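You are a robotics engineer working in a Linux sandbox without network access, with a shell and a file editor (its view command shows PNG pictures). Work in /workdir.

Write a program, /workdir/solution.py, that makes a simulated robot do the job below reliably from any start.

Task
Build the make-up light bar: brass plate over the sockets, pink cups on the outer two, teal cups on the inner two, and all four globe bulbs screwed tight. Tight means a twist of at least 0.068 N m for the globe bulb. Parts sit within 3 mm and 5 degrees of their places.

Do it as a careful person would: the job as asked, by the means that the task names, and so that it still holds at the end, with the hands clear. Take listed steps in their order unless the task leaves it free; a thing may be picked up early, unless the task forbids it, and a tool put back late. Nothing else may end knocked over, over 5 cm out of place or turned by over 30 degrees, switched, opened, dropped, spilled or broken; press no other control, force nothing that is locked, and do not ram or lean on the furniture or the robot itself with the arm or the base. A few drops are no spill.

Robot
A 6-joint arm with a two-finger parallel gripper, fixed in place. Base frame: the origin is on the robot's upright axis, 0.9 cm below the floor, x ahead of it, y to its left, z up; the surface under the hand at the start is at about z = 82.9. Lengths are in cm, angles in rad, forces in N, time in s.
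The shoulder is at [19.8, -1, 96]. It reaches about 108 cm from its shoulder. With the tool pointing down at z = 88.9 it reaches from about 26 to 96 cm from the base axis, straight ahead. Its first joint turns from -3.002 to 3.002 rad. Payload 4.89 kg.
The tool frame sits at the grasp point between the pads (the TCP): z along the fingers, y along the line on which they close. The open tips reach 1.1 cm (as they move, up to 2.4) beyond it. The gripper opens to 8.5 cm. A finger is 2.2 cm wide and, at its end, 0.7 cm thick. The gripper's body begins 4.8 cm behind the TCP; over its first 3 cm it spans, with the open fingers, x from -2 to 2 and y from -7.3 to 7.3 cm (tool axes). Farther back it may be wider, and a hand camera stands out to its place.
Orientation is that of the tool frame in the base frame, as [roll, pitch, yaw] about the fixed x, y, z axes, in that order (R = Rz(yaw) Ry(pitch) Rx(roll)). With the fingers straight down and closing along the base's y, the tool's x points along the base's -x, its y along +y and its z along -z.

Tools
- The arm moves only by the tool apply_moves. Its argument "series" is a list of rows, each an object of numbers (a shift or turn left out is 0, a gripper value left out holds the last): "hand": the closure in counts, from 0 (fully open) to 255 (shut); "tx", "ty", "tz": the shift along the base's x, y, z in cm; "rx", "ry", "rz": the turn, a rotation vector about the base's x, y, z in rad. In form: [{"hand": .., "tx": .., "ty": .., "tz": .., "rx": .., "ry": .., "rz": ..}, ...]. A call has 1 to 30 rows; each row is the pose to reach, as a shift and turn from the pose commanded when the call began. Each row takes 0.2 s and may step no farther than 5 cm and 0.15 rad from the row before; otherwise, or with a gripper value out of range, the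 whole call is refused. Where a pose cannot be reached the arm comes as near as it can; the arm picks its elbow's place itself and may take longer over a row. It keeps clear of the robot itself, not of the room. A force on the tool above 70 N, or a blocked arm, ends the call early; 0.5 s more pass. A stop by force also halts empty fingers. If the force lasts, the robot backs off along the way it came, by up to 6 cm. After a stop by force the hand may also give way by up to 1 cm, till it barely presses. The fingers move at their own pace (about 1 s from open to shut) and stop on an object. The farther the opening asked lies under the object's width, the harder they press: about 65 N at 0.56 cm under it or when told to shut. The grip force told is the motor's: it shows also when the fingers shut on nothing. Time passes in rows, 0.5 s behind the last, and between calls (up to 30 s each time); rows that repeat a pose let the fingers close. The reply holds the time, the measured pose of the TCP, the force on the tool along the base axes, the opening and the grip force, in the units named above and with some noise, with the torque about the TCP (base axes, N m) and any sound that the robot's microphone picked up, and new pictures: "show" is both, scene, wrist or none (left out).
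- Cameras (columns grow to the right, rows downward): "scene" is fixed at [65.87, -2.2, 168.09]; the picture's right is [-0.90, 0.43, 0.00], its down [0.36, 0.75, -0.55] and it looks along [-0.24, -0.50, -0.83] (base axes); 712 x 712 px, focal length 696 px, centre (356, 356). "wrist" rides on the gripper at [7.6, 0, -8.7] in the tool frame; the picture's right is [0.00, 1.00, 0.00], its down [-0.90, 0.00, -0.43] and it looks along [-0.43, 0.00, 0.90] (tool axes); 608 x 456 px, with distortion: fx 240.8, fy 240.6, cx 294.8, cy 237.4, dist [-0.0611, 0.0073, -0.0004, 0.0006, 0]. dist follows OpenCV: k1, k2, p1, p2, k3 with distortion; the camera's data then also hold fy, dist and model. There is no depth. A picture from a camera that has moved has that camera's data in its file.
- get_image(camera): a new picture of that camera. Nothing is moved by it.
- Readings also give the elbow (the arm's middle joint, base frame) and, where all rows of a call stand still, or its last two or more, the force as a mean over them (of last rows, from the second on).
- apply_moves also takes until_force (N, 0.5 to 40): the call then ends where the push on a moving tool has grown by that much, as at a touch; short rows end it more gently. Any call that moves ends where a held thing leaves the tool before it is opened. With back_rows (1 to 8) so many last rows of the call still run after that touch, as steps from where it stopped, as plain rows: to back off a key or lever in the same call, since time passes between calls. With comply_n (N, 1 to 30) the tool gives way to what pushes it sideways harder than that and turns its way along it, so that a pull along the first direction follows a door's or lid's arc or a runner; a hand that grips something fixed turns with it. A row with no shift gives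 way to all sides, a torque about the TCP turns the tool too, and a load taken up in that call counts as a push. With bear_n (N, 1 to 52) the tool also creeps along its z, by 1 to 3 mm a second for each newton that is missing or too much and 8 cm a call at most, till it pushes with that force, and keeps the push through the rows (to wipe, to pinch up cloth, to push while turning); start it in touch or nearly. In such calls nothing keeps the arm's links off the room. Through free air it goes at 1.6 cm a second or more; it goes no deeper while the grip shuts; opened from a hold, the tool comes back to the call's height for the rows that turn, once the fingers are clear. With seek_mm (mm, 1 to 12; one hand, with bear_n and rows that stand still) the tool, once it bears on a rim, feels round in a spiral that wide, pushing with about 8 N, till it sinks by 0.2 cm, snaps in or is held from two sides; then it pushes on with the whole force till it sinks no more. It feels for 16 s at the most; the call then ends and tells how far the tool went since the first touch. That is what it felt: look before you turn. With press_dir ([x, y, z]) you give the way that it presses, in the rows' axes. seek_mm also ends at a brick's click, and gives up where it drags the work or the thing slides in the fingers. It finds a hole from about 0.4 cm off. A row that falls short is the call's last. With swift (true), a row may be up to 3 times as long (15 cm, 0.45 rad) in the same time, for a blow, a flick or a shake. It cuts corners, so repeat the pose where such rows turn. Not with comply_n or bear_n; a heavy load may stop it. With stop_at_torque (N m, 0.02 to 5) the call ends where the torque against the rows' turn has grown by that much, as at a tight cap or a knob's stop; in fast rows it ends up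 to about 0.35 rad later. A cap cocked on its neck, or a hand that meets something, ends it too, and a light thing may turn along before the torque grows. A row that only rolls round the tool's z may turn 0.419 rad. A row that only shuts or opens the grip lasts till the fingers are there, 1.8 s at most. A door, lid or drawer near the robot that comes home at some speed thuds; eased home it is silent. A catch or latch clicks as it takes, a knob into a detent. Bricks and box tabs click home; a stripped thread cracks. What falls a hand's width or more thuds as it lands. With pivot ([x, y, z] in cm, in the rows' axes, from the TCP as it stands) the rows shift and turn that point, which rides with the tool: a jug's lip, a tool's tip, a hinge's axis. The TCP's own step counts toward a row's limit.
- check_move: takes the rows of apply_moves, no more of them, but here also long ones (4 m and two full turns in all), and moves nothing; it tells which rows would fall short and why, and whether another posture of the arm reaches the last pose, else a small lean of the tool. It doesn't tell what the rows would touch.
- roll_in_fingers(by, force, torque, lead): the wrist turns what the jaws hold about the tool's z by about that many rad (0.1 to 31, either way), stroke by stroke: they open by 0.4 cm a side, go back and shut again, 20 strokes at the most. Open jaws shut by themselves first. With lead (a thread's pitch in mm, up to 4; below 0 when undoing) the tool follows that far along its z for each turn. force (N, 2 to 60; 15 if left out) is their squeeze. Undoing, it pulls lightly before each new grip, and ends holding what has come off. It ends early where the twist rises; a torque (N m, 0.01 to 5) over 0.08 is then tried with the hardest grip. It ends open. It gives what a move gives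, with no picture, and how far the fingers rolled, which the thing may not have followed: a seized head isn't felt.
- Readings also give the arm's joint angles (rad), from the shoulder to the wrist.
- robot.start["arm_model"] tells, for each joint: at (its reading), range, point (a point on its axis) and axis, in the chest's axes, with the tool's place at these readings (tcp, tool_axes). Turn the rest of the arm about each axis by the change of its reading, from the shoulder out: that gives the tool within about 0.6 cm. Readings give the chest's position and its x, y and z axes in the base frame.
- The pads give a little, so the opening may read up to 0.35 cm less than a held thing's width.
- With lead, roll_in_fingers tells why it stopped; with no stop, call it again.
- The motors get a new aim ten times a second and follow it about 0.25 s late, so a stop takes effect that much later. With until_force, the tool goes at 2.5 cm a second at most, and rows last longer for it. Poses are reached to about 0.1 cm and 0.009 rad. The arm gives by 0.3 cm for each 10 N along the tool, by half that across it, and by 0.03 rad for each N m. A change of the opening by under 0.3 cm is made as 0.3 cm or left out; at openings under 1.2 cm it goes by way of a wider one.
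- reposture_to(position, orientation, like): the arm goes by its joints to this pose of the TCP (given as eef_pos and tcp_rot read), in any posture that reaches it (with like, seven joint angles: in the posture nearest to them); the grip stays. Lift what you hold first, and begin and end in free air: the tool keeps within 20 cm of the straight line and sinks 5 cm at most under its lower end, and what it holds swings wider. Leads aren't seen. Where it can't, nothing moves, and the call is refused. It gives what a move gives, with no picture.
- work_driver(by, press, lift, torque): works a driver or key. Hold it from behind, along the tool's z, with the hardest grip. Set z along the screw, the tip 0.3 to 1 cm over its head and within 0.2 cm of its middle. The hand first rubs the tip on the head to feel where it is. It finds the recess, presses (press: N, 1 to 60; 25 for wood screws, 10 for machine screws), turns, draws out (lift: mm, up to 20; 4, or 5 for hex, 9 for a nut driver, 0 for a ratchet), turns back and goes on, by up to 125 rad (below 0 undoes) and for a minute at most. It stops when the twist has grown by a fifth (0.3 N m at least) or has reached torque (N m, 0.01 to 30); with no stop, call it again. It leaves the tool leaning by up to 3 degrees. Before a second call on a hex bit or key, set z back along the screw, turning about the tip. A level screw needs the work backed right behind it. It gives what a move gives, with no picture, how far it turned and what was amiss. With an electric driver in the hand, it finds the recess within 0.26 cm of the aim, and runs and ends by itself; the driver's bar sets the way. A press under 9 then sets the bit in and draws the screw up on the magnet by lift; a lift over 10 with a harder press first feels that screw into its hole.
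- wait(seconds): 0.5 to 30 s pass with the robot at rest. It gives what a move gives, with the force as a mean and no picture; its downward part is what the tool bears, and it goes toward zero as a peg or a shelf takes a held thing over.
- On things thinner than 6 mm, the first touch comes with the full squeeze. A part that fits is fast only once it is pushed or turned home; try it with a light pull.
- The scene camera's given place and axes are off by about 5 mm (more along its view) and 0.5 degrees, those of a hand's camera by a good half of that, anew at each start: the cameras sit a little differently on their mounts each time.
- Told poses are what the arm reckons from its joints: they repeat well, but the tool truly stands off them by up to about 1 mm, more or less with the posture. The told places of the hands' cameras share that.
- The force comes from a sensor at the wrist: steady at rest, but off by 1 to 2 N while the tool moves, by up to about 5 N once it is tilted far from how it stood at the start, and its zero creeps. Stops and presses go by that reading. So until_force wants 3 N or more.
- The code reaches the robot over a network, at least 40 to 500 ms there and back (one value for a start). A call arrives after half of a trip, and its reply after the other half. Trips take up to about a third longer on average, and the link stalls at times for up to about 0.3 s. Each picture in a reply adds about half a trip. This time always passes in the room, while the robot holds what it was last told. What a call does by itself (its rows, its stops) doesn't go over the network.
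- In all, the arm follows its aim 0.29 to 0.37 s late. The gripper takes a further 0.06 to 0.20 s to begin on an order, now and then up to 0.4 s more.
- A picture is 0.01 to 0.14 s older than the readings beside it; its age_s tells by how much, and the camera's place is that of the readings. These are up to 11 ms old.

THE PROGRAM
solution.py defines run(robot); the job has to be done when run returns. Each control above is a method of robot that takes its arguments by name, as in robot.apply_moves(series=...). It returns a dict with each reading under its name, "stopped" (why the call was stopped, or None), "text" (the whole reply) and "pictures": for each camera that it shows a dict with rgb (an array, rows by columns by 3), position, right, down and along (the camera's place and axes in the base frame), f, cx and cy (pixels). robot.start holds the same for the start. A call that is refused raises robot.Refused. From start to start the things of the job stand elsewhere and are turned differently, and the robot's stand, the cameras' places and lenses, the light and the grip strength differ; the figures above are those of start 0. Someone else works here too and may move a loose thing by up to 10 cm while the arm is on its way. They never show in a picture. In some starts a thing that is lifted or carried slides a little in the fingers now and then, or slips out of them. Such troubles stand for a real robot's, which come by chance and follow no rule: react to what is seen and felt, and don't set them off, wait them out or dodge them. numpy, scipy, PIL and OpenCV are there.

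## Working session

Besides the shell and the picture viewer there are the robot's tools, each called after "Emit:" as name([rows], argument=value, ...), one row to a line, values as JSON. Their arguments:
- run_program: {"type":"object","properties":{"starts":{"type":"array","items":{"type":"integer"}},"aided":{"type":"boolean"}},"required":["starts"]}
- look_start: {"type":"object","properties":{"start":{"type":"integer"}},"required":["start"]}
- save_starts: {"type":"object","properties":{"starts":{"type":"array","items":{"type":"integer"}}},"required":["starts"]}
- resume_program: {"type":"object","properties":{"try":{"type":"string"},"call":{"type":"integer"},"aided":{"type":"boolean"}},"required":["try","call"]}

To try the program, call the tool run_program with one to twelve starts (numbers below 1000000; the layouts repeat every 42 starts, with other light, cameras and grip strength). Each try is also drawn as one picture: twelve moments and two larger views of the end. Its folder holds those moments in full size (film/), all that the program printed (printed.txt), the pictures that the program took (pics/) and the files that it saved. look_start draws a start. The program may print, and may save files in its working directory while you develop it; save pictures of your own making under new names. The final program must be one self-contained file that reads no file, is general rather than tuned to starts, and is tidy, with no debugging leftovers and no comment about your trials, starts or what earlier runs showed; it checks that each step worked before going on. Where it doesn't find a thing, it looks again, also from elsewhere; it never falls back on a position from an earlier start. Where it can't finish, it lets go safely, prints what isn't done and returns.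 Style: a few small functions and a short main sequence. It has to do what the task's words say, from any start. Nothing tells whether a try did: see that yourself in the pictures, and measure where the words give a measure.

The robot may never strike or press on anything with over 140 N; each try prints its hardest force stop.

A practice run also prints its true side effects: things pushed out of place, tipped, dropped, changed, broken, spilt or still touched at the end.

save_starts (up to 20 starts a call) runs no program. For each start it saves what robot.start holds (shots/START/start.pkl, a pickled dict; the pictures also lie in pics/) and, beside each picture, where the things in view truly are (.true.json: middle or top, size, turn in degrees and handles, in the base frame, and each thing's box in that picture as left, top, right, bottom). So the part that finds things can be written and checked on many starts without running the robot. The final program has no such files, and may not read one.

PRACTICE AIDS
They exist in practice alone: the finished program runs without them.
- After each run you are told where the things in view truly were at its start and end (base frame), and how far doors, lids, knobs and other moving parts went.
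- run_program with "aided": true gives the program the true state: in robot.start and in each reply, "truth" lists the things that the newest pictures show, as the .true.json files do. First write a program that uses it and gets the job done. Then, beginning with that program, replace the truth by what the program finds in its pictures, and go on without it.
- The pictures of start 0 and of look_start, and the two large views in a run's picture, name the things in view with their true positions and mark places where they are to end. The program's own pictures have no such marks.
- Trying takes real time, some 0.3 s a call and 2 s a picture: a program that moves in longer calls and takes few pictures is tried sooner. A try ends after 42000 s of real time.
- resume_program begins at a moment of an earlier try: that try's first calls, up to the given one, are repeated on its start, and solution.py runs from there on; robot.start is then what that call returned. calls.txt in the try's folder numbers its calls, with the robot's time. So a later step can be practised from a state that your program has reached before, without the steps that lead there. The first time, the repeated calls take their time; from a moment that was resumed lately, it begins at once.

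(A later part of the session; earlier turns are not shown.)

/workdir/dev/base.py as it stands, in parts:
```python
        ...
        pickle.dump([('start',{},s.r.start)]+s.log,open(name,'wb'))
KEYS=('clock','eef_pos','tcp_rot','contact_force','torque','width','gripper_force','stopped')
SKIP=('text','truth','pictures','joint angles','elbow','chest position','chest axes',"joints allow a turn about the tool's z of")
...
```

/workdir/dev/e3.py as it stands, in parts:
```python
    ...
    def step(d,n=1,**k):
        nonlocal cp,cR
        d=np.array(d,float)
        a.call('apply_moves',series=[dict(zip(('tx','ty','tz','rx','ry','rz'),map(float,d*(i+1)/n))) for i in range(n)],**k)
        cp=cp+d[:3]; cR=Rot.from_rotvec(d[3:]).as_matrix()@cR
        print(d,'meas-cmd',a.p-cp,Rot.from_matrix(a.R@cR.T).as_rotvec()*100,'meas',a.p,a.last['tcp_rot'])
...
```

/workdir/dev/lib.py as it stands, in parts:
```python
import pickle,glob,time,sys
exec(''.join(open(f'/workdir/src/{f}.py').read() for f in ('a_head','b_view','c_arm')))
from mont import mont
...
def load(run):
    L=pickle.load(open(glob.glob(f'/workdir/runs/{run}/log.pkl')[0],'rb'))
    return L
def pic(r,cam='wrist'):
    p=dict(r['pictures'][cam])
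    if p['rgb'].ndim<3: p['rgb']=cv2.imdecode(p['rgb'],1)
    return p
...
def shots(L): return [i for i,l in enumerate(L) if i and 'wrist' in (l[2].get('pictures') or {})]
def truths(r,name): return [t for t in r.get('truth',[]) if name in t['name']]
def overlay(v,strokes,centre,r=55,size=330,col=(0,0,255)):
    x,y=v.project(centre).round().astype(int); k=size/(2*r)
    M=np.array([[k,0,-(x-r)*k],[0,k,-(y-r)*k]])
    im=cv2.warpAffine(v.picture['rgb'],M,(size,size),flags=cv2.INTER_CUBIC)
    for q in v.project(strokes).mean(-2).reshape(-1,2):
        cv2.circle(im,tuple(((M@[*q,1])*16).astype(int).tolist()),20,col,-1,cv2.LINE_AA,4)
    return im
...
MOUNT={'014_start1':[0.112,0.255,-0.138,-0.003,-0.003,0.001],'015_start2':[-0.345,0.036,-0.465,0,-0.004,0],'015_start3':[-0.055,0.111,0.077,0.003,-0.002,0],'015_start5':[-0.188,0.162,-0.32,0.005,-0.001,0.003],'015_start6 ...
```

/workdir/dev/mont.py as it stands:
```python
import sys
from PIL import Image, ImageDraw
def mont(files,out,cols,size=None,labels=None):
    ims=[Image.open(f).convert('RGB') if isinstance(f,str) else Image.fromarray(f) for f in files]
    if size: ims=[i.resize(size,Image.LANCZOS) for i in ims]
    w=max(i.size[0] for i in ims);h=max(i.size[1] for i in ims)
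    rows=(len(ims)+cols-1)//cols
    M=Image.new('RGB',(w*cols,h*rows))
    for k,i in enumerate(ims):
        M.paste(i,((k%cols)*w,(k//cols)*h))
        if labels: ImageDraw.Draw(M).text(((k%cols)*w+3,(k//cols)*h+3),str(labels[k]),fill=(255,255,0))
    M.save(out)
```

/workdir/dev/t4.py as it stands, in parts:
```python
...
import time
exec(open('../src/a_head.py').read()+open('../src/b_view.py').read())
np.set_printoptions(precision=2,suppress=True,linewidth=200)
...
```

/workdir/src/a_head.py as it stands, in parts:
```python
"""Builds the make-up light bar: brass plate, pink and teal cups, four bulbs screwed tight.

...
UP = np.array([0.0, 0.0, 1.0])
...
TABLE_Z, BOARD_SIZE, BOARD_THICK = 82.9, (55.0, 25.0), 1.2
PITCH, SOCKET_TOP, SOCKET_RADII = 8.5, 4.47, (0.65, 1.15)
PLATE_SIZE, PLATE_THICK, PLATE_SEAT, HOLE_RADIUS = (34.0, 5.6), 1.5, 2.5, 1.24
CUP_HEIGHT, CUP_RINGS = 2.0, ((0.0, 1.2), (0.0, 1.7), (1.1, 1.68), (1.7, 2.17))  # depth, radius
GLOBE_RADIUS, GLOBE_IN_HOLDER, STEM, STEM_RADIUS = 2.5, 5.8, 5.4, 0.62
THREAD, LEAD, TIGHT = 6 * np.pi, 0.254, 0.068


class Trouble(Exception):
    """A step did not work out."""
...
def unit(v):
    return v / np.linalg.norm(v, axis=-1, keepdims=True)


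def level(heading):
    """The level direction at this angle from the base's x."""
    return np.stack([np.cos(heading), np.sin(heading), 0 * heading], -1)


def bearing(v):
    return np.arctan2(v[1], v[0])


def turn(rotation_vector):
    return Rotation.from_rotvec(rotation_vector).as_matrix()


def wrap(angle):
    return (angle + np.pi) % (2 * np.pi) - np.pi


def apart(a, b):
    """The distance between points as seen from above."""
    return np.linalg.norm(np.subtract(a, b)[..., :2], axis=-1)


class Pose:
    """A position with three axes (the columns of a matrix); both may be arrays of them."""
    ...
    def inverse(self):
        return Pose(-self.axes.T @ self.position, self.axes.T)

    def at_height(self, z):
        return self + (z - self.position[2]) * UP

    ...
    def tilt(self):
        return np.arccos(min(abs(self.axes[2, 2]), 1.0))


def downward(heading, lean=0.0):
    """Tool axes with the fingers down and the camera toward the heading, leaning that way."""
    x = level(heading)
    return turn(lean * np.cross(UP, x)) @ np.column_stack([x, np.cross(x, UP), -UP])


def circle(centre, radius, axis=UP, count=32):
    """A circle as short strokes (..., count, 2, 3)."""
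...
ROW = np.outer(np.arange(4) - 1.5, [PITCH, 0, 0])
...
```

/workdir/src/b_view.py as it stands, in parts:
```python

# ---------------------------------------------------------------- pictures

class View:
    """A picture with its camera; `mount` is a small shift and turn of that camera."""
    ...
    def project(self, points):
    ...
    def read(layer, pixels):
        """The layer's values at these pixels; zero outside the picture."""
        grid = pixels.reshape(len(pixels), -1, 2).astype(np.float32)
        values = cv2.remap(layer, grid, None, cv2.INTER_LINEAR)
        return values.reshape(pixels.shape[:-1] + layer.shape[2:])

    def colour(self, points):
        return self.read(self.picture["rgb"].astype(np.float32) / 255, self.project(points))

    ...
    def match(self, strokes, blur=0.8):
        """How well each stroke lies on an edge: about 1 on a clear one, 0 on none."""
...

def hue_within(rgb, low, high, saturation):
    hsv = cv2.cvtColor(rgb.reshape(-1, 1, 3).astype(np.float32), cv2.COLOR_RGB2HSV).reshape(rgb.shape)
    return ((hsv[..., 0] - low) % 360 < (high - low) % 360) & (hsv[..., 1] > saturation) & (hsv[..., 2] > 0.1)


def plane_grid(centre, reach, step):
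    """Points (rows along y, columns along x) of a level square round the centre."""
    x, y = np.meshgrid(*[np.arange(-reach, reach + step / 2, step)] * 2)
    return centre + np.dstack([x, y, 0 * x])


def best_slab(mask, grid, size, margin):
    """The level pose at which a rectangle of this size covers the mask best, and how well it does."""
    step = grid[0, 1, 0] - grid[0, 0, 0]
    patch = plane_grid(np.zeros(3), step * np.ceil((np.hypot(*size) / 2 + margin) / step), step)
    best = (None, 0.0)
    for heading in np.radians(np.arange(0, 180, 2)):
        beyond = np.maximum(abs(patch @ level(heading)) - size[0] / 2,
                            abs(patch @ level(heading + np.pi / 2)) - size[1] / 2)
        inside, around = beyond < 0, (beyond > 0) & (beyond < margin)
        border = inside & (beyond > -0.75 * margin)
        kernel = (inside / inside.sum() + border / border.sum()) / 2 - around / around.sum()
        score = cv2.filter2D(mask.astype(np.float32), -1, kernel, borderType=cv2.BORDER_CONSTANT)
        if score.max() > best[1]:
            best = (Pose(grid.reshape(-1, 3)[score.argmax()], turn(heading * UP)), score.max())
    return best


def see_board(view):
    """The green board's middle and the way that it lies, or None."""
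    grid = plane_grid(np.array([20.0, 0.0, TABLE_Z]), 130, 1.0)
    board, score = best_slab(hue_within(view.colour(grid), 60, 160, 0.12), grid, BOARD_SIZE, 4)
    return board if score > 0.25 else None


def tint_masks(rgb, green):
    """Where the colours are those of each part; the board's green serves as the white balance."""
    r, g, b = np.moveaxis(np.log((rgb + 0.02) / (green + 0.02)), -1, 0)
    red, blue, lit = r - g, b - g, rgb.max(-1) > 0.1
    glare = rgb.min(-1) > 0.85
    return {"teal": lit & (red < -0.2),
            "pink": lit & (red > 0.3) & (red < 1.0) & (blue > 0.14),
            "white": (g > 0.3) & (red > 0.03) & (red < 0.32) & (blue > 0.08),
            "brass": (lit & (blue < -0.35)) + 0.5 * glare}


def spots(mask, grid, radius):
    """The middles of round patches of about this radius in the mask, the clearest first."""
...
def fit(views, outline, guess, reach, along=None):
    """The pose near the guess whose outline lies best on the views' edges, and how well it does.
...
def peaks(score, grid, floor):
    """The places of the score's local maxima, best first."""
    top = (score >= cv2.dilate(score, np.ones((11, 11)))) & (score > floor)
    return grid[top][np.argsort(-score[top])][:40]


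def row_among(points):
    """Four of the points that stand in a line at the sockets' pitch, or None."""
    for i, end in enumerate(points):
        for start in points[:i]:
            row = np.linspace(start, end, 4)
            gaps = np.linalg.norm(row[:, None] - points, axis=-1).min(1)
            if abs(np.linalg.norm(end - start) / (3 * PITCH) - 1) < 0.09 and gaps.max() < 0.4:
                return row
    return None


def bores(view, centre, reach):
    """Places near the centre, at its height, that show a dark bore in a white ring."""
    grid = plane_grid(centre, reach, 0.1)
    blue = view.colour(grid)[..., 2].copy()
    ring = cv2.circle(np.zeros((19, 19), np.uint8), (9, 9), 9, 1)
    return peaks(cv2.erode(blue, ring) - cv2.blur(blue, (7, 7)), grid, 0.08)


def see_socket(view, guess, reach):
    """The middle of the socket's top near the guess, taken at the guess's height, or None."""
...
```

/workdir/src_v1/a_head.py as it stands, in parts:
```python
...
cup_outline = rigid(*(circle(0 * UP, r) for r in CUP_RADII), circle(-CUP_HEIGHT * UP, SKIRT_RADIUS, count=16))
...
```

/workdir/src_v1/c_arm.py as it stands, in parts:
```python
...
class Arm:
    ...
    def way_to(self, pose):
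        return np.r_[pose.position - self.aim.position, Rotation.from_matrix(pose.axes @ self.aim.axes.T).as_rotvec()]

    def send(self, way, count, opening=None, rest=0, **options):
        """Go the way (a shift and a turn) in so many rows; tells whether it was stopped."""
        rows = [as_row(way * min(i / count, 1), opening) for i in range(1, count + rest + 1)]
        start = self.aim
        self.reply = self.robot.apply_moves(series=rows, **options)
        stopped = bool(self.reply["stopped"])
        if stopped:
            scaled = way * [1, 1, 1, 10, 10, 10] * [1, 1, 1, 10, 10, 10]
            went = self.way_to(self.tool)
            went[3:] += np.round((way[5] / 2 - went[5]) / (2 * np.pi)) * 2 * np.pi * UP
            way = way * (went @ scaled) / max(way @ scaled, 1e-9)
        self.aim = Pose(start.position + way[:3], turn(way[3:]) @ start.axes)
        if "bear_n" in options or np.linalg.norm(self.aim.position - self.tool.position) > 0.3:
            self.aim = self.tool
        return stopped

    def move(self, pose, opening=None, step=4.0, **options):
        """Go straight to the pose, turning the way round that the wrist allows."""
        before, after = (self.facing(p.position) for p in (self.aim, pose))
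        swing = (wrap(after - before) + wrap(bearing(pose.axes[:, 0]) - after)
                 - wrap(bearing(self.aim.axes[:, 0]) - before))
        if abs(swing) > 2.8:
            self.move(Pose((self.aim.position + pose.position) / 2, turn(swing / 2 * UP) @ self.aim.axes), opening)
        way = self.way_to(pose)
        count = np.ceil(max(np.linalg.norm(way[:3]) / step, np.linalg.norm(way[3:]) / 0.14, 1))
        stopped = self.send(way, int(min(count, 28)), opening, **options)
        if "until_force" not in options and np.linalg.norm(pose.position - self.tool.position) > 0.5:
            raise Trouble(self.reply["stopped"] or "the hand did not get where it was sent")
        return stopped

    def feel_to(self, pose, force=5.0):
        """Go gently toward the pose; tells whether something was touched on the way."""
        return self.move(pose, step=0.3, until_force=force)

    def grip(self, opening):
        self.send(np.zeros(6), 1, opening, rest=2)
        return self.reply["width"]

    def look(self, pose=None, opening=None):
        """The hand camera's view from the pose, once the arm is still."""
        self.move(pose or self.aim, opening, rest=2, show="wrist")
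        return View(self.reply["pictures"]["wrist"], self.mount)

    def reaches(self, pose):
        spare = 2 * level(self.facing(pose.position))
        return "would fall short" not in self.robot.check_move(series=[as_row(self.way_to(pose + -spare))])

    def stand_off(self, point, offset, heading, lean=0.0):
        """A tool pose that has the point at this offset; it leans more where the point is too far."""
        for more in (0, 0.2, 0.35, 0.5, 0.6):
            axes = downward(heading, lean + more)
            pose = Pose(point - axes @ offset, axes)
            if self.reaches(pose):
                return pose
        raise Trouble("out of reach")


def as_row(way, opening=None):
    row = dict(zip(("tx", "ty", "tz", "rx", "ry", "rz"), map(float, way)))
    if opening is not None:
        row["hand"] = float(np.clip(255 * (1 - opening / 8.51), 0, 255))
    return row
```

View /workdir/dev/m1.png

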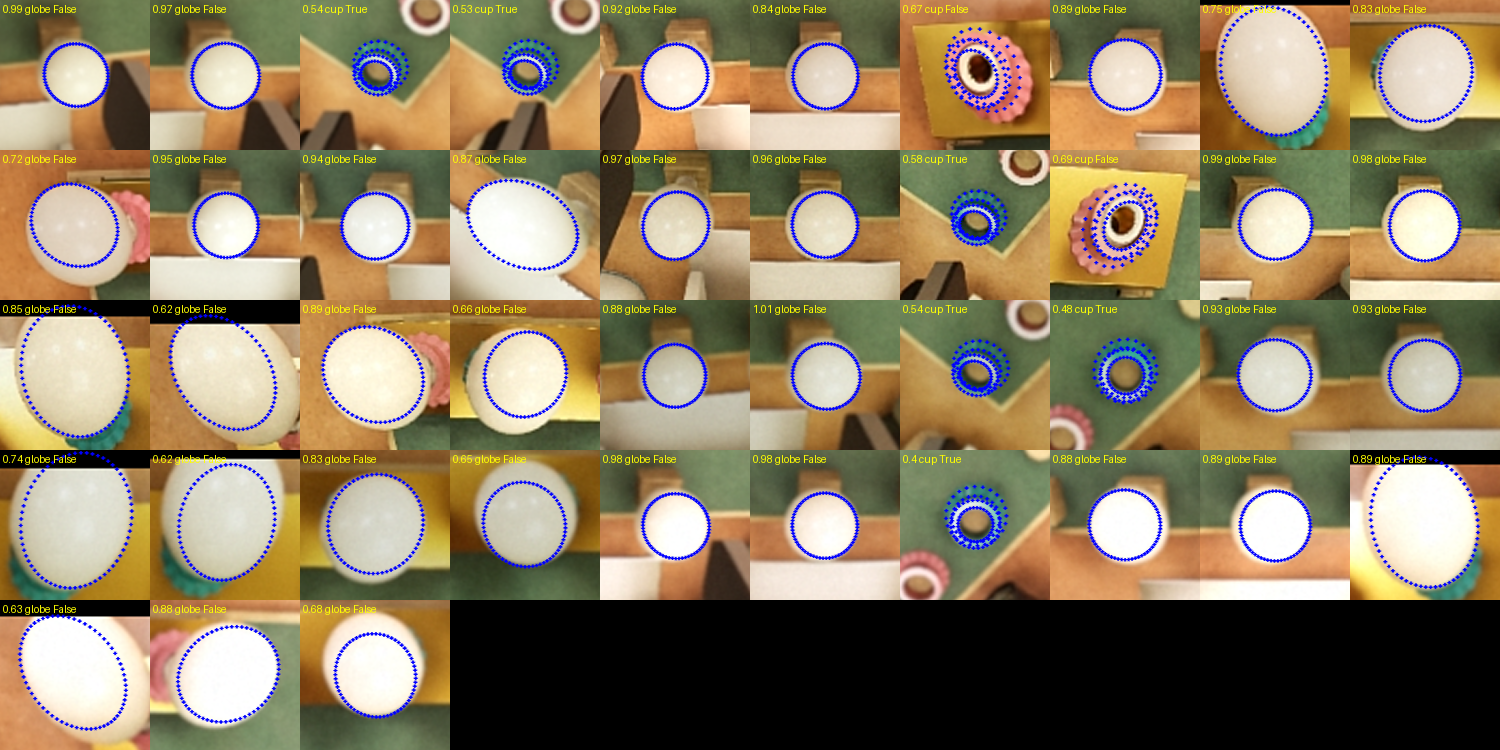

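```bash
cd /workdir; python - <<'E'
s=open('src/b_view.py').read()
s=s.replace('''    def colour(self, points):''','''    def ray_axes(self, point):
        """Axes whose z runs from the camera to the point and whose x is the picture's right."""
        z = unit(point - self.eye)
        y = unit(np.cross(z, self.axes[0]))
        return np.column_stack([np.cross(y, z), y, z])

    def colour(self, points):''')
s=s.replace('''    glare = rgb.min(-1) > 0.85
''','').replace('''(blue > 0.08),
            "brass": (lit & (blue < -0.35)) + 0.5 * glare}''','''(blue > 0.08)}''')
a=s.index('def best_slab'); b=s.index('def tint_masks')
s=s[:a]+'''def see_board(view):
    """The green board's middle and the way that it lies, or None."""
    grid = plane_grid(np.array([20.0, 0.0, TABLE_Z + BOARD_THICK]), 130, 1.0)
    green = is_green(view.colour(grid)).astype(np.float32)
    patch = plane_grid(np.zeros(3), 38, 1.0)
    board, best = None, 0.25
    for heading in np.radians(np.arange(0, 180, 2)):
        beyond = np.maximum(abs(patch @ level(heading)) - BOARD_SIZE[0] / 2,
                            abs(patch @ level(heading + np.pi / 2)) - BOARD_SIZE[1] / 2)
        inside, border, around = beyond < 0, (beyond > -3) & (beyond < 0), (beyond > 0) & (beyond < 4)
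        kernel = (inside / inside.sum() + border / border.sum()) / 2 - around / around.sum()
        score = cv2.filter2D(green, -1, kernel, borderType=cv2.BORDER_CONSTANT)
        if score.max() > best:
            board, best = Pose(grid.reshape(-1, 3)[score.argmax()], turn(heading * UP)), score.max()
    return board


'''+s[b:]
a=s.index('def hue_within'); b=s.index('def plane_grid')
s=s[:a]+'''def is_green(rgb):
    hue, saturation, value = np.moveaxis(cv2.cvtColor(rgb, cv2.COLOR_RGB2HSV), -1, 0)
    return (hue > 60) & (hue < 160) & (saturation > 0.12) & (value > 0.1)


'''+s[b:]
a=s.index('def row_among'); b=s.index('def bores')
s=s[:a]+'''def rows_among(points):
    """Each set of four points that stand in a line at the sockets' pitch."""
    for i, end in enumerate(points):
        for start in points[:i]:
            row = np.linspace(start, end, 4)
            gaps = apart(row[:, None], points).min(1)
            if abs(apart(start, end) / (3 * PITCH) - 1) < 0.15 and gaps.max() < 0.45:
                yield row


def row_pose(view, row, heading):
    """The pose of a row, at the distance that its pitch tells and with its x about the heading."""
    middle = view.eye + (row.mean(0) - view.eye) * 3 * PITCH / apart(row[0], row[3])
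    return Pose(middle, turn((heading + wrap(2 * (bearing(row[3] - row[0]) - heading)) / 2) * UP))


'''+s[b:]
open('src/b_view.py','w').write(s)

s=open('src/c_arm.py').read()
s=s.replace('''        self.aim = Pose(start.position + way[:3], turn(way[3:]) @ start.axes)
        if "bear_n" in options or np.linalg.norm(self.aim.position - self.tool.position) > 0.3:
            self.aim = self.tool
        return stopped
''','''        self.aim = Pose(start.position + way[:3], turn(way[3:]) @ start.axes)
        if "bear_n" in options or np.linalg.norm(self.way_to(self.tool)[:3]) > 0.3:
            self.aim = self.tool
        return stopped
''')
s=s.replace('''        swing = (wrap(after - before) + wrap(bearing(pose.axes[:, 0]) - after)
                 - wrap(bearing(self.aim.axes[:, 0]) - before))
''','''        swing = wrap(after - before) + wrap(pose.heading() - after) - wrap(self.aim.heading() - before)
''')
s=s.replace('''    def grip(self, opening):''','''    def swing_toward(self, point):
        """Turn the whole arm a little toward the point, which takes its elbow away from the stand."""
        axes = turn(np.clip(wrap(self.facing(point) - self.facing(self.aim.position)), -0.3, 0.3) * UP)
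        self.move(Pose(self.foot, axes) @ (self.aim + -self.foot))

    def back_off(self, distance, opening=None):
        self.move(Pose(self.aim.point([0, 0, -distance]), self.aim.axes), opening, step=2)

    def grip(self, opening):''')
s=s.replace('''    def stand_off(self, point, offset, heading, lean=0.0):
        """A tool pose that has the point at this offset; it leans more where the point is too far."""
        for more in (0, 0.2, 0.35, 0.5, 0.6):
            axes = downward(heading, lean + more)
            pose = Pose(point - axes @ offset, axes)
            if self.reaches(pose):
                return pose
        raise Trouble("out of reach")
''','''    def view_of(self, point, offset, heading=None):
        """A view with the point at this offset from the tool, which leans where it is far away."""
        for lean in (0, 0.2, 0.35, 0.5, 0.6):
            axes = downward(self.facing(point) if heading is None or lean else heading, lean)
            pose = Pose(point - axes @ offset, axes)
            if self.reaches(pose):
                return self.look(pose, WIDE_OPEN)
        raise Trouble("a place is out of reach")
''')
s=s.replace('opening / 8.51','opening / WIDE_OPEN')
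open('src/c_arm.py','w').write(s)
s=open('src/a_head.py').read()
s=s.replace('''THREAD, LEAD, TIGHT = 6 * np.pi, 0.254, 0.068
''','''THREAD, LEAD, TIGHT = 6 * np.pi, 0.254, 0.068
WIDE_OPEN = 8.5
''')
open('src/a_head.py','w').write(s)
E
cat > src/d_task.py <<'E'


# ---------------------------------------------------------------- the parts and where they are

# A part's frame sits in the middle of its top (a bulb's: of its globe), with z along its axis.
# radius, below, above: its extent; width: where it is gripped; grip: the TCP's place on it;
# seat: its height over the socket's top once it is on; loose: how far a guess may be off.
Part = namedtuple("Part", "name tint outline radius below above width grip seat loose")
PLATE = Part("brass plate", None, plate_outline, 2.8, PLATE_THICK, 0.0, 5.6, (-2.8, 0, 0.9),
             PLATE_SEAT - SOCKET_TOP, (1.0, 1.0, 1.5, 0.03, 0.15, 0.06))
PINK = Part("pink cup", "pink", cup_outline, 2.1, CUP_HEIGHT, 0.0, 3.35, (0, 0, 1.45),
            0.03, (1.3, 1.3, 1.5, 0.65, 0.65, 0))
TEAL = PINK._replace(name="teal cup", tint="teal")
BULB = Part("bulb", "white", globe_outline, GLOBE_RADIUS, STEM, GLOBE_RADIUS, 5.0, (0, 0, 0.5),
            STEM - 1.0, (1.3, 1.3, 2.0, 0, 0, 0))


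def find_bar(arm):
    """A rough pose of the sockets' row, with y toward the robot, and the board's colour."""
    board = see_board(View(arm.robot.start["pictures"]["scene"]))
    home = arm.aim
    for swing in (0, 0.5, -0.5, 1.0, -1.0):
        if board is None:
            axes = turn(swing * UP)
            board = see_board(arm.look(Pose(arm.foot, axes) @ (home + -arm.foot)))
    if board is None:
        raise Trouble("the board is nowhere to be seen")
    along = board.heading() + np.pi * (np.sin(arm.facing(board.position) - board.heading()) < 0)
    arm.swing_toward(board.position)
    for x, y in ((-9, 3), (0, 8), (9, 3), (-9, -2), (0, 0)):
        spot = board.position + turn(along * UP) @ (x, y, 0)
        view = arm.view_of(spot, (3, 0, 24), along + np.pi / 2)
        colours = view.colour(plane_grid(board.position, 12, 0.5))
        for row in rows_among(bores(view, spot + SOCKET_TOP * UP, 25)):
            return row_pose(view, row, along), np.median(colours[is_green(colours)], 0)
    raise Trouble("the sockets are nowhere to be seen")


def sight_sockets(arm, bar):
    """Look at the row from many sides; gives (picture, socket, pixel) for each socket seen."""
    sightings = []
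    for side, lean, x, distance in ((1, 0, 0, 20), (1, 0, -8, 8), (0, 0, -4, 10), (1, 0.45, 8, 10),
                                    (1, -0.4, 0, 12), (2, 0.3, 4, 10), (2, -0.1, -6, 8)):
        axes = downward(bar.heading() + side * np.pi / 2, lean)
        pose = Pose(bar.point([x, 0, 0]) - axes @ (3, 0, distance), axes)
        if arm.reaches(pose):
            view = arm.look(pose)
            for k, guess in enumerate(bar.point(ROW)):
                top = see_socket(view, guess, 1.5) if view.shows(guess) else None
                if top is not None:
                    sightings.append((view.picture, k, view.project(top)))
    return sightings


def calibrate(arm, bar):
    """The exact pose of the sockets' row; corrects the hand camera's place along with it."""
    def misses(p):
        tops = Pose(p[6:9], turn(p[9] * UP)).point(ROW * p[10])
        pixels = [View(picture, p[:6]).project(tops[k]) - pixel for picture, k, pixel in sightings]
        return np.r_[np.ravel(pixels) / 0.3, p[:3] / 0.3, p[3:6] / 0.006, (p[10] - 1) / 0.01]

    def slopes(p):
        return np.transpose([(misses(p + d) - misses(p - d)) / 2e-3 for d in 1e-3 * np.eye(11)])

    for _ in range(3):
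        sightings = sight_sockets(arm, bar)
        best = least_squares(misses, np.r_[arm.mount, bar.position, bar.heading(), 1], slopes, loss="soft_l1")
        arm.mount, bar = best.x[:6], Pose(best.x[6:9], turn(best.x[9] * UP))
        if len(sightings) >= 12 and np.median(abs(best.fun)) < 1:
            return bar
    raise Trouble("the sockets cannot be measured")


class Bench:
    """What is known of the work place: the bar, the parts on it and the loose things round it."""

    def __init__(self, arm):
        self.arm = arm
        rough, self.green = find_bar(arm)
        self.bar = calibrate(arm, rough)
        self.floor = self.bar.position[2] - SOCKET_TOP
        self.across = self.bar.heading() + np.pi / 2
        self.placed, self.loose, self.holders = [], {}, []
        self.look_first = {}

    def place_of(self, part, socket):
        return self.bar @ Pose((0 if socket is None else ROW[socket]) + part.seat * UP)

    def columns(self):
        """The known things as upright columns: x, y, top and radius."""
        along = self.bar.point(np.outer(np.linspace(-15, 15, 16), [1, 0, 0]))
        things = self.placed + [(part, pose) for part, poses in self.loose.items() for pose in poses]
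        return np.array([[*p[:2], self.floor + PLATE_SEAT, 2.8] for p in along]
                        + [[*p, 2.1] for p in self.bar.point(ROW)]
                        + [[*p[:2], self.floor + 2.6, 1.9] for p in self.holders]
                        + [[*(pose.position + part.above * UP), part.radius] for part, pose in things])

    def top_under(self, points, margin, but=None):
        """The height of the highest known thing within the margin of each point."""
        columns = self.columns()
        if but is not None:
            columns = columns[apart(columns, but) > 1.0]
        under = apart(points[..., None, :], columns) < columns[:, 3] + margin
        return np.where(under, columns[:, 2], self.floor - BOARD_THICK).max(-1)

    def rise(self):
        """Take the hand up over everything on the board."""
        self.arm.move(self.arm.aim.at_height(max(self.arm.aim.position[2], self.floor + 13.5)))


def guesses(bench, view, part, centre):
    """Rough poses at which the view may show such a part."""
    middle = np.r_[centre[:2], bench.floor + (4.0 if part is BULB else 1.5)]
    grid = plane_grid(middle, 26, 0.2 if part is PLATE else 0.3)
    if part is PLATE:
        holes = peaks(view.match(circle(grid, HOLE_RADIUS, count=16), 1.0).mean(-1), grid, 0.4)
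        return [row_pose(view, row, bench.bar.heading()) for row in rows_among(holes)][:8]
    mask = tint_masks(view.colour(grid), bench.green)[part.tint]
    return [Pose(spot) for spot in spots(mask, grid, part.radius)[:12]]


def survey(bench, view, part, centre):
    """The poses of the loose parts of this kind that the view shows."""
    found = []
    for guess in guesses(bench, view, part, centre):
        reach, axes = part.loose, None
        if part is not PLATE:
            reach, axes = (1.0, 1.0, 6.0) + reach[3:], view.ray_axes(guess.position)
        pose, quality = fit([view], part.outline, guess, reach, axes)
        known = found + [place for kind, place in bench.placed if kind is part]
        if quality > 0.8 and all(apart(pose.position, other.position) > 2.5 for other in known):
            found.append(pose)
    return found


def inspect(bench, part, guess):
    """The part's pose as two close views show it, or None if it is not there."""
    point = guess.point(np.multiply(part.grip, [1, 1, 0]))
    height = max(7.0, bench.top_under(point, 12) + 3 - point[2])
    heading = bench.across if part is PLATE else None
    bench.rise()
    views = [bench.arm.view_of(point, offset, heading) for offset in ((4, -4, height + 3), (0, 0, height))]
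    pose, quality = fit(views, part.outline, guess, part.loose)
    return pose if quality > 0.8 else None


def search(bench, part, near):
    """Find a loose part, looking first where one was last seen and then all round the board."""
    stations = [bench.bar.point([x, y, -SOCKET_TOP]) for y in (-9, 4) for x in (0, 30, 15, -15)]
    if part.outline is cup_outline:
        stations.insert(0, stations.pop(1))
    if part in bench.look_first:
        x, y, _ = bench.bar.inverse().point(bench.look_first.pop(part))
        stations.insert(0, bench.bar.point([x, max(y, -14), -SOCKET_TOP]))
    for station in stations:
        bench.rise()
        view = bench.arm.view_of(station, (3, 0, 24))
        bench.loose[part] = survey(bench, view, part, station)
        if part is PLATE:
            bench.loose[BULB] = survey(bench, view, BULB, station)
            bench.holders = [bulb.position for bulb in bench.loose[BULB]]
        for guess in sorted(bench.loose[part], key=lambda pose: apart(pose.position, near)):
            pose = inspect(bench, part, guess)
            if pose is not None:
                bench.loose[part].remove(guess)
                return pose
    raise Trouble(f"no {part.name} is to be seen")


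# ---------------------------------------------------------------- handling

def hand_points(opening):
    """Points on the outside of the fingers, the gripper's body and its camera."""
    half = opening / 2
    boxes = ((1.1, half, 2.1), (1.1, half + 0.7, 2.1), (1.1, half + 0.8, 0), (1.9, half + 2.5, -2),
             (2, 7.3, -4.8), (2, 4, -4.8), (2, 0, -4.8))
    points = [(sx * x, sy * y, z) for x, y, z in boxes for sx in (-1, 0, 1) for sy in (-1, 1)]
    return np.array(points + [(x, y, -7) for x in (6, 10) for y in (-4, 0, 4)])


def grips(bench, part, pose):
    """Tool poses that grip the part, those that keep clear of its neighbours first."""
    facing = bench.arm.facing(pose.position)
    if part is PLATE:
        return [Pose(pose.point(part.grip), pose.axes @ downward(np.pi))]
    axis = pose.axes[:, 2] if pose.tilt() > 0.15 else UP
    tipped = Rotation.align_vectors([axis], [UP])[0].as_matrix()
    best = bench.across if part is BULB else facing
    if pose.tilt() > 0.15:
        best = facing + wrap(2 * (bearing(axis) - facing)) / 2
    options = []
    for swing in np.radians([0, 20, -20, 40, -40, 60, -60, 90, -90, 120, -120]):
        for more in (0, 0.2, 0.35, 0.5):
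            lean = more + (0.25 if part is BULB else 0)
            axes = tipped @ downward(best + swing, lean)
            tool = Pose(pose.position - axes[:, 2] * part.grip[2] + 0.55 * np.sin(more) * axis, axes)
            points = tool.point(hand_points(part.width + 1.4))
            clash = np.maximum(bench.top_under(points, 0.3, pose.position) - points[:, 2], 0).sum()
            if abs(wrap(best + swing - facing)) < 2.6:
                options.append((10 * clash + abs(swing) + 2 * more, len(options), tool))
    return [tool for *_, tool in sorted(options)]


def holds(arm, part):
    return abs(arm.reply["width"] - part.width) < 0.25 and arm.reply["gripper_force"] > 5


def pick(bench, part, pose):
    """Grip the part; gives its pose in the tool's frame."""
    arm = bench.arm
    tool = next((tool for tool in grips(bench, part, pose) if arm.reaches(tool)), None)
    if tool is None:
        raise Trouble(f"the {part.name} is out of reach")
    arm.move(Pose(tool.point([0, 0, -3]), tool.axes).at_height(max(arm.aim.position[2], tool.position[2] + 4)))
    arm.move(Pose(tool.point([0, 0, -3]), tool.axes), part.width + 1.4)
    if arm.feel_to(tool, 6) and np.linalg.norm(arm.tool.position - tool.position) > 0.4:
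        raise Trouble(f"something is in the way round the {part.name}")
    held = arm.tool.inverse() @ pose
    arm.grip(part.width - 0.4)
    if not holds(arm, part):
        raise Trouble(f"the {part.name} was not gripped")
    axes = held.axes if part is PLATE or pose.tilt() > 0.15 else arm.tool.axes.T
    return Pose(held.position * [1, 0, 1], axes)


def in_hand(arm, part, held, view):
    """The held part's pose in the tool's frame, corrected if the view shows that it has slid."""
    if not holds(arm, part):
        raise Trouble(f"the {part.name} slipped out")
    before = arm.tool @ held
    reach = (1.0, 0.15, 1.0, 0.02, 0.3 * (part is not BULB), 0.02)
    pose, quality = fit([view], part.outline, before, reach, arm.tool.axes)
    shift = np.linalg.norm(view.project(pose.position) - view.project(before.position))
    turned = np.linalg.norm(pose.axes[:, 2] - before.axes[:, 2])
    return arm.tool.inverse() @ pose if quality > 0.6 and (shift > 2.0 or turned > 0.08) else held


def tool_for(bench, part, held, place):
    """The tool pose that has the held part at the place; a round part may be turned any way."""
    if part is PLATE:
        return place @ held.inverse()
    axes = downward(bench.across)
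    axes = Rotation.align_vectors([UP], [axes @ held.axes[:, 2]])[0].as_matrix() @ axes
    return Pose(place.position - axes @ held.position, axes)


def carry(bench, part, held, goal):
    """Lift the part over what stands on the way and take it to above the goal."""
    arm = bench.arm
    now = arm.tool @ held
    ends = 1.2 * ROW if part is PLATE else 0 * ROW
    top = bench.top_under(np.linspace(now.point(ends), goal.point(ends), 30), part.radius + 0.8).max()
    height = max(max(top, bench.bar.position[2]) + part.below + 1.3, now.position[2] + 2)
    arm.move(arm.aim + 2 * UP, step=0.7)
    arm.move(arm.aim + (height - now.position[2] - 2) * UP, step=2)
    if not holds(arm, part):
        raise Trouble(f"the {part.name} slipped out")
    arm.move(tool_for(bench, part, held, goal.at_height(height)), step=2.5)


def seat(bench, part, held, socket):
    """Bring the held part over its socket (the plate: over all four) and lower it till it is home."""
    arm = bench.arm
    for _ in range(3):
        aside = 0 if part is PLATE else -6
        carry(bench, part, held, bench.place_of(part, socket) + aside * level(bench.across))
        view = arm.look()
        held = in_hand(arm, part, held, view)
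        if part is not PLATE:
            expected = bench.bar.point(ROW[socket])
            top = see_socket(view, expected, 1.0)
            bench.bar += 0 if top is None else top - expected
        place = bench.place_of(part, socket)
        hover = place.at_height(bench.bar.position[2] + part.below + 0.6)
        held = in_hand(arm, part, held, arm.look(tool_for(bench, part, held, hover)))
        arm.move(tool_for(bench, part, held, hover))
        arm.feel_to(tool_for(bench, part, held, place + -0.5 * UP))
        if holds(arm, part) and (arm.tool @ held).position[2] > place.position[2] + 0.5:
            arm.send(np.zeros(6), 4, bear_n=8, seek_mm=5, press_dir=[0, 0, -1])
            arm.feel_to(arm.aim + (place.position[2] - 0.5 - (arm.tool @ held).position[2]) * UP)
        if not holds(arm, part) or (arm.tool @ held).position[2] < place.position[2] + 0.5:
            return
    raise Trouble(f"the {part.name} does not go home")


def put_back(bench, part, held, origin):
    arm = bench.arm
    carry(bench, part, held, origin)
    tool = origin @ held.inverse()
    arm.move(tool.at_height(arm.aim.position[2]))
    arm.feel_to(tool + -0.3 * UP)


def let_go(bench, part):
    bench.arm.grip(part.width + 1.4)
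    bench.arm.back_off(4)
    bench.rise()


def sits(bench, part, socket):
    """The part's pose if it is seen to sit at its place, else None."""
    place = bench.place_of(part, socket)
    pose = inspect(bench, part, place)
    if pose is not None and np.linalg.norm(pose.position - place.position) < 0.6 and pose.tilt() < 0.15:
        return pose
    return None


def install(bench, part, socket):
    """Fetch a part and put it on its socket, anew if it is lost or does not sit."""
    arm = bench.arm
    for _ in range(6):
        origin, held = search(bench, part, bench.place_of(part, socket).position), None
        try:
            held = pick(bench, part, origin)
            seat(bench, part, held, socket)
        except Trouble as trouble:
            print(f"trying again: {trouble}")
            if held is not None and holds(arm, part):
                put_back(bench, part, held, origin)
        here = arm.tool.position
        let_go(bench, part)
        pose = sits(bench, part, socket) if apart(here, bench.place_of(part, socket).position) < 8 else None
        if pose is not None:
            bench.placed.append((part, pose))
            return
        bench.look_first[part] = here
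    raise Trouble(f"the {part.name} could not be put on")


def twist(arm, angle, rate, limit):
    """Turn the gripped bulb in along its thread; gives how far it went and whether it was stopped."""
    before = arm.aim.heading()
    way = np.r_[0, 0, -LEAD * angle / (2 * np.pi), 0, 0, -angle]
    stopped = arm.send(way, int(np.ceil(angle / rate)), stop_at_torque=limit)
    return wrap(before - arm.aim.heading() - angle / 2) + angle / 2, stopped


def regrip(arm, heading):
    arm.grip(BULB.width + 1.0)
    back = wrap(heading - arm.aim.heading() - 2.0) + 2.0
    arm.send(np.r_[0, 0, 0, 0, 0, back], max(1, int(np.ceil(abs(back) / 0.4))))
    arm.grip(BULB.width - 0.35)
    if not holds(arm, BULB):
        raise Trouble("the bulb was not gripped")


def turn_till_tight(arm, first):
    """Turn in strokes that begin at the heading `first`, slowly near the thread's end."""
    turned, room, snug = 0.0, 0.0, False
    for _ in range(60):
        if room < 0.2:
            regrip(arm, first)
            room = 4.05
        if turned < THREAD - 1.4:
            angle, stopped = twist(arm, min(room, THREAD - 1.3 - turned), 0.2, 0.2)
        elif not snug:
            angle, stopped = twist(arm, min(room, 1.15), 0.04, 0.035)
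            snug = stopped
        else:
            angle, stopped = twist(arm, min(room, 0.23), 0.008, 0.2)
        turned, room = turned + angle, room - angle
        if stopped:
            arm.send(np.r_[0, 0, 0, 0, 0, -0.01], 1, rest=2)
            if arm.reply["torque"][2] > 2 * TIGHT:
                return True
        if turned > THREAD + 2 * np.pi:
            break
    return False


def screw(bench, socket):
    """Screw the bulb that stands in the socket tight."""
    arm = bench.arm
    top = bench.bar.point(ROW[socket])
    first = arm.facing(top) + 2.0
    globe = bench.placed[-1][1]
    for _ in range(3):
        tool = Pose(np.r_[top[:2], globe.position[2] + BULB.grip[2]], downward(first))
        arm.move(tool + 6.5 * UP)
        arm.move(tool + 3 * UP, BULB.width + 1.4)
        arm.feel_to(tool, 6)
        tight = turn_till_tight(arm, first)
        let_go(bench, BULB)
        globe = inspect(bench, BULB, globe)
        if globe is None:
            break
        if tight and globe.position[2] - top[2] < BULB.seat - 0.35:
            return
    raise Trouble("the bulb does not get tight")


# ---------------------------------------------------------------- the job

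def run(robot):
    steps = [("the brass plate", install, PLATE, None)]
    steps += [(f"the {cup.name} on socket {k + 1}", install, cup, k) for cup, k in
              ((PINK, 0), (PINK, 3), (TEAL, 1), (TEAL, 2))]
    for k in range(4):
        steps += [(f"the bulb in socket {k + 1}", install, BULB, k), (f"tightening bulb {k + 1}", screw, k)]
    arm = Arm(robot)
    try:
        bench = Bench(arm)
        while steps:
            _, action, *arguments = steps[0]
            action(bench, *arguments)
            steps.pop(0)
        print("The light bar is built.")
    except (Trouble, robot.Refused) as trouble:
        print(f"Stopped: {trouble}. Not done: {', '.join(step[0] for step in steps)}.")
    arm.move(arm.aim + 8 * UP)
E
python - <<'E'
s=open('/workdir/src/b_view.py').read()
s=s.replace('''    def ray_axes(self''','''    def shows(self, point):
        """Whether the point lies well inside the hand camera's picture, above the fingers."""
        column, row = self.project(point)
        return 30 < column < 578 and 25 < row < 270

    def ray_axes(self''')
open('/workdir/src/b_view.py','w').write(s)
E
cat > dev/harness.py <<'E'


import pickle, traceback, time
np.set_printoptions(precision=2, suppress=True, linewidth=200)
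LOG = []
DEV = dict(screw=(0, 1, 2, 3), drop={}, only=None)
CTX = dict(bench=None, stack=[], count={})


class Spy:
    def __init__(self, robot):
        self._r = robot; self.start = robot.start; self.Refused = robot.Refused
        LOG.append(('start', {}, robot.start)); self.n = 0

    def __getattr__(self, name):
        def call(**k):
            r = getattr(self._r, name)(**k)
            q = dict(r)
            q['pictures'] = {c: {**p, 'rgb': cv2.imencode('.png', p['rgb'])[1]} for c, p in (r.get('pictures') or {}).items()}
            LOG.append((name, k, q))
            if r.get('stopped') and ('until_force' not in k and 'stop_at_torque' not in k or 'left' in str(r.get('stopped'))):
                note('STOP', r['stopped'][:90], kit(r['eef_pos']))
            if r.get('sound') or 'thud' in r.get('text', '') or 'crack' in r.get('text', ''):
                note('SOUND', r.get('sound'), r['text'][-120:])
            if 'seek_mm' in k:
                note('SEEK', r['text'][-160:])
            return r
        return call


def note(*a):
    with open('notes.txt', 'a') as f:
        print(len(LOG) - 1, next((l[2]['clock'] for l in LOG[::-1] if 'clock' in l[2]), 0), *a, file=f)


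def kit(p):
    b = CTX['bench']
    return np.array(p) if b is None else b.bar.inverse().point(p) + [0, 9, SOCKET_TOP]


def newest_truth():
    return next((l[2]['truth'] for l in LOG[::-1] if l[2].get('truth') and l[2].get('pictures')), [])


def true_err(outline, pose):
    name, up = ('plate', .75) if outline is plate_outline else ('socket cup', 1.0) if outline is cup_outline else ('globe', 1.45)
    T = [t for t in newest_truth() if name in t['name']]
    if not T:
        return None
    t = min(T, key=lambda t: np.linalg.norm(np.array(t['centre']) - pose.position))
    return (pose.position - up * pose.axes[:, 2] - t['centre']).round(2), t['tilt']


def traced(name, after=None, before=None):
    f = globals()[name]

    def g(*a, **k):
        CTX['stack'].append(name)
        CTX['count'][name] = CTX['count'].get(name, 0) + 1
        try:
            if before and before(*a, **k):
                return None
            r = f(*a, **k)
            if after:
                after(r, *a, **k)
            return r
        except Trouble as t:
            note('TROUBLE in', name, t)
            raise
        finally:
            CTX['stack'].pop()
    globals()[name] = g


def after_fit(r, views, outline, guess, reach, along=None):
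    where = CTX['stack'][-2] if len(CTX['stack']) > 1 else ''
    if outline is socket_outline:
        return
    pose, q = r
    LOG.append(('fit', dict(tag=where, mount=CTX['arm'].mount, n=len(views), guess=(guess.position, guess.axes)), dict(position=pose.position, axes=pose.axes, quality=q)))
    if where != 'survey':
        d = CTX['arm'].tool.axes.T @ (pose.position - guess.position) if where == 'in_hand' else kit(pose.position)
        note(' ', where, 'q %.2f' % q, d, 'tilt %.1f' % np.degrees(pose.tilt()), 'err', true_err(outline, pose))


def before_install(bench, part, socket):
    CTX['bench'] = bench
    note('== install', part.name, socket)


def after_in_hand(r, arm, part, held, view):
    if r is not held:
        note('  SLID', r.position - held.position, Rotation.from_matrix(r.axes @ held.axes.T).as_rotvec())


def before_search(bench, part, near):
    if part in bench.look_first:
        bench.arm.send(np.zeros(6), 1, show='both')
        note('TRUTH', [(t['name'][:5], kit(t['centre']).round(1).tolist(), t['tilt']) for t in newest_truth() if part.name[-3:] in t['name']])


traced('fit', after_fit)
traced('survey', lambda r, b, v, part, c: note('  survey', part.name, [kit(p.position).round(1).tolist() for p in r]))
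traced('inspect')
traced('search', None, before_search)
traced('calibrate', lambda r, arm, bar: note('calib', arm.mount.round(3).tolist(), r.position, r.position - bar.position))
traced('sight_sockets', lambda r, *a: note('sightings', len(r)))
traced('in_hand', after_in_hand)
traced('install', None, before_install)
traced('pick', lambda r, b, part, pose: note('  picked', b.arm.reply['width'], b.arm.reply['gripper_force'], r.position, 'lean %.2f' % b.arm.tool.tilt(), 'head %.0f' % np.degrees(wrap(b.arm.tool.heading() - b.bar.heading()))))
traced('seat', lambda r, b, part, held, k: note('  seated', (b.arm.tool @ held).position - b.place_of(part, k).position, b.arm.reply['contact_force']))
traced('carry')
traced('twist', lambda r, arm, angle, rate, limit: (r[1] or rate < .1) and note('  twist %.3f' % r[0], r[1], rate, arm.reply['torque'][2], arm.reply['contact_force']))
traced('turn_till_tight', lambda r, arm, first: note('  tight', r, arm.reply['torque']))
traced('screw', None, lambda b, k: k not in DEV['screw'])
_Arm = Arm


def Arm(robot):
    CTX['arm'] = _Arm(robot)
    return CTX['arm']


_run = run


def run(robot):
    try:
        _run(Spy(robot))
    except Exception:
        note(traceback.format_exc())
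        print(traceback.format_exc()[-300:])
    pickle.dump(LOG, open('log.pkl', 'wb'))
E
cat > dev/mkdev.sh <<'E'
#!/bin/bash
cd /workdir; cat src/a_head.py src/b_view.py src/c_arm.py src/d_task.py dev/harness.py > solution.py; for x in "$@"; do echo "$x" >> solution.py; done; python -m py_compile solution.py
E
dev/mkdev.sh "DEV['screw']=(1,)"; python -m pyflakes solution.py 2>/dev/null | head; sed -i "s/('a_head','b_view','c_arm')/('a_head','b_view','c_arm','d_task')/" dev/lib.py
cd dev; cat > t14.py <<'E'
from lib import *
class B: pass
for run in MOUNT:
    L=load(run); S=shots(L)
    r=L[S[0]][2]; v=View(pic(r))
    base=[t for t in r['truth'] if 'plate' in t['name']][0]
    floor=base['centre'][2]-.75
    kit=Pose(np.r_[base['centre'][:2],floor],turn(np.radians(base['yaw']+180)*UP))
    b=B(); b.floor=floor; b.bar=kit@Pose([0,9,SOCKET_TOP]); b.placed=[]
    c=v.colour(plane_grid(kit.point([9,0,0]),12,.5)); b.green=np.median(c[is_green(c)],0)
    print(run,[ (kit.inverse()@row_pose(v,row,kit.heading())).position for row in rows_among(bores(v,kit.point([0,3,SOCKET_TOP+.8]),25))])
    I=[i for i in S if L[i][2]['eef_pos'][2]-floor>19]
    for i,parts in ((I[0],(PLATE,BULB)),(20,(PLATE,)),(I[3],(PINK,TEAL))):
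        r=L[i][2]; v=View(pic(r),np.array(MOUNT[run]))
        for part in parts:
            t0=time.time(); F=survey(b,v,part,np.array(r['eef_pos']))
            print('  ',i,part.name,[kit.inverse().point(p.position).round(1).tolist() for p in F],round(time.time()-t0,1))
E
python t14.py
```

```text
014_start1 [array([-0.317,  9.12 ,  4.237])]
   2 brass plate [[-0.0, -0.1, 1.2]] 1.0
   2 bulb [[9.5, -9.6, 5.2], [1.2, -9.8, 4.9], [-6.9, -9.6, 5.4]] 1.5
   20 brass plate [[-0.0, -0.0, 1.3]] 1.0
   76 pink cup [[33.0, -3.3, 1.8]] 1.2
   76 teal cup [[33.1, -9.7, 2.0], [32.9, 3.5, 2.3]] 0.4
015_start2 [array([0.104, 8.8  , 3.977])]
   2 brass plate [[-0.0, -0.1, 1.2]] 1.0
   2 bulb [[9.4, -9.6, 5.2], [-7.0, -9.6, 5.2], [1.2, -9.4, 5.5], [-16.2, -10.6, 3.7]] 1.6
   20 brass plate [[-0.0, -0.0, 1.3]] 1.0
   77 pink cup [[32.9, -3.0, 2.1]] 0.8
   77 teal cup [[33.0, -9.7, 2.0], [32.8, 3.6, 2.3]] 0.4
015_start3 [array([0.125, 9.222, 4.507])]
   2 brass plate [[0.1, 0.0, 1.3]] 1.0
   2 bulb [[9.4, -9.6, 5.3], [-6.9, -9.5, 5.3], [1.3, -9.6, 5.1], [-15.5, -9.9, 4.5]] 1.5
   20 brass plate [[0.1, -0.0, 1.3]] 1.0
   77 pink cup [[33.0, -3.4, 2.1]] 0.8
   77 teal cup [[33.0, -10.0, 2.1], [33.0, 3.2, 2.3]] 0.4
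015_start5 [array([0.234, 9.24 , 4.063])]
   2 brass plate [[-0.0, 0.1, 1.2]] 1.0
   2 bulb [[9.3, -9.5, 5.1], [-7.0, -9.4, 5.2], [1.1, -9.4, 5.1], [-15.2, -9.4, 5.1]] 1.5
   20 brass plate [[0.0, 0.1, 1.2]] 1.0
   47 pink cup [[44.5, 9.7, -3.2], [32.9, -3.4, 2.0]] 1.2
   47 teal cup [[32.9, -9.9, 2.0], [33.0, 3.2, 1.9]] 0.4
015_start6 [array([-0.536,  8.925,  4.69 ])]
   2 brass plate [[0.0, -0.0, 1.2]] 1.0
   2 bulb [[9.5, -9.8, 4.9], [1.2, -9.7, 5.0], [-7.0, -9.7, 5.2]] 1.5
   20 brass plate [[0.0, -0.0, 1.2]] 1.0
   75 pink cup [[33.0, -3.0, 1.7]] 0.8
   75 teal cup [[33.1, -9.6, 2.0], [32.9, 3.7, 2.2]] 0.4
015_start8 [array([-0.029,  9.063,  4.268])]
   2 brass plate [[0.1, 0.1, 1.4]] 0.9
   2 bulb [[9.5, -9.3, 5.4], [-6.8, -9.3, 5.6], [1.3, -9.4, 5.2], [-15.2, -9.7, 5.1]] 1.5
   20 brass plate [[0.1, 0.1, 1.4]] 1.0
   77 pink cup [[32.8, -2.9, 2.6]] 0.8
   77 teal cup [[34.4, -13.4, -2.6], [33.0, 3.4, 1.9]] 0.4
```

```bash
cd /workdir; python - <<'E'
s=open('src/d_task.py').read()
s=s.replace('''# seat: its height over the socket's top once it is on; loose: how far a guess may be off.
Part = namedtuple("Part", "name tint outline radius below above width grip seat loose")''','''# seat: its height over the socket's top once it is on; heights: where it may be over the board;
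# loose: how far a guess may be off, as shifts and turns.
Part = namedtuple("Part", "name tint outline radius below above width grip seat heights loose")''')
s=s.replace("SOCKET_TOP, (1.0, 1.0, 1.5","SOCKET_TOP, (1.5, 1.5), (1.0, 1.0, 1.5").replace("0.03, (1.3","0.03, (0.4, 6.5), (1.3").replace("STEM - 1.0, (1.3","STEM - 1.0, (0.5, 9.5), (1.3")
s=s.replace("bench.floor + (4.0 if part is BULB else 1.5)]","bench.floor + np.mean(part.heights)]")
s=s.replace('''            reach, axes = (1.0, 1.0, 6.0) + reach[3:], view.ray_axes(guess.position)
''','''            axes = view.ray_axes(guess.position)
            reach = (1.0, 1.0, np.ptp(part.heights) / 2 / abs(axes[2, 2])) + reach[3:]
''')
open('src/d_task.py','w').write(s)
E
cd dev; cat > t14.py <<'E'
from lib import *
class B: pass
E=[];bad=[]
for run in MOUNT:
    L=load(run); S=shots(L)
    r=L[S[0]][2]; v=View(pic(r))
    base=[t for t in r['truth'] if 'plate' in t['name']][0]
    floor=base['centre'][2]-.75
    kit=Pose(np.r_[base['centre'][:2],floor],turn(np.radians(base['yaw']+180)*UP))
    b=B(); b.floor=floor; b.bar=kit@Pose([0,9,SOCKET_TOP]); b.placed=[]
    c=v.colour(plane_grid(kit.point([9,0,0]),12,.5)); b.green=np.median(c[is_green(c)],0)
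    I=[i for i in S if L[i][2]['eef_pos'][2]-floor>19 and kit.inverse().point(L[i][2]['eef_pos'])[0]>20]
    for i in I:
        r=L[i][2]; v=View(pic(r),np.array(MOUNT[run]))
        T=np.array([t['centre'] for t in truths(r,'socket cup')]); F=survey(b,v,PINK,np.array(r['eef_pos']))+survey(b,v,TEAL,np.array(r['eef_pos']))
        T=[t for t in T if kit.inverse().point(t)[0]>16]
        for t in T:
            e=min([p.point([0,0,-1])-t for p in F],key=np.linalg.norm,default=np.ones(3)*9); E.append(e)
            if np.linalg.norm(e)>.9: print(run,i,kit.inverse().point(t).round(1),e.round(1)); bad.append(overlay(v,cup_outline(Pose(t+e+UP),0),t,40,200))
        for p in F:
            if min(np.linalg.norm(p.position-t) for t in T)>3: print('  extra',run,i,kit.inverse().point(p.position).round(1))
print(len(E),np.percentile(abs(np.array(E)),[50,90],axis=0))
if bad: mont(bad,'m1.png',8)
E
python t14.py
```

```text
015_start8 48 [33.  -3.3  1. ] [-0.3  1.   1.5]
54 [[0.057 0.105 0.131]
 [0.142 0.227 0.397]]
```

```bash
cd /workdir; dev/mkdev.sh "DEV['screw']=(1,)"
```

```text
(no output)
```

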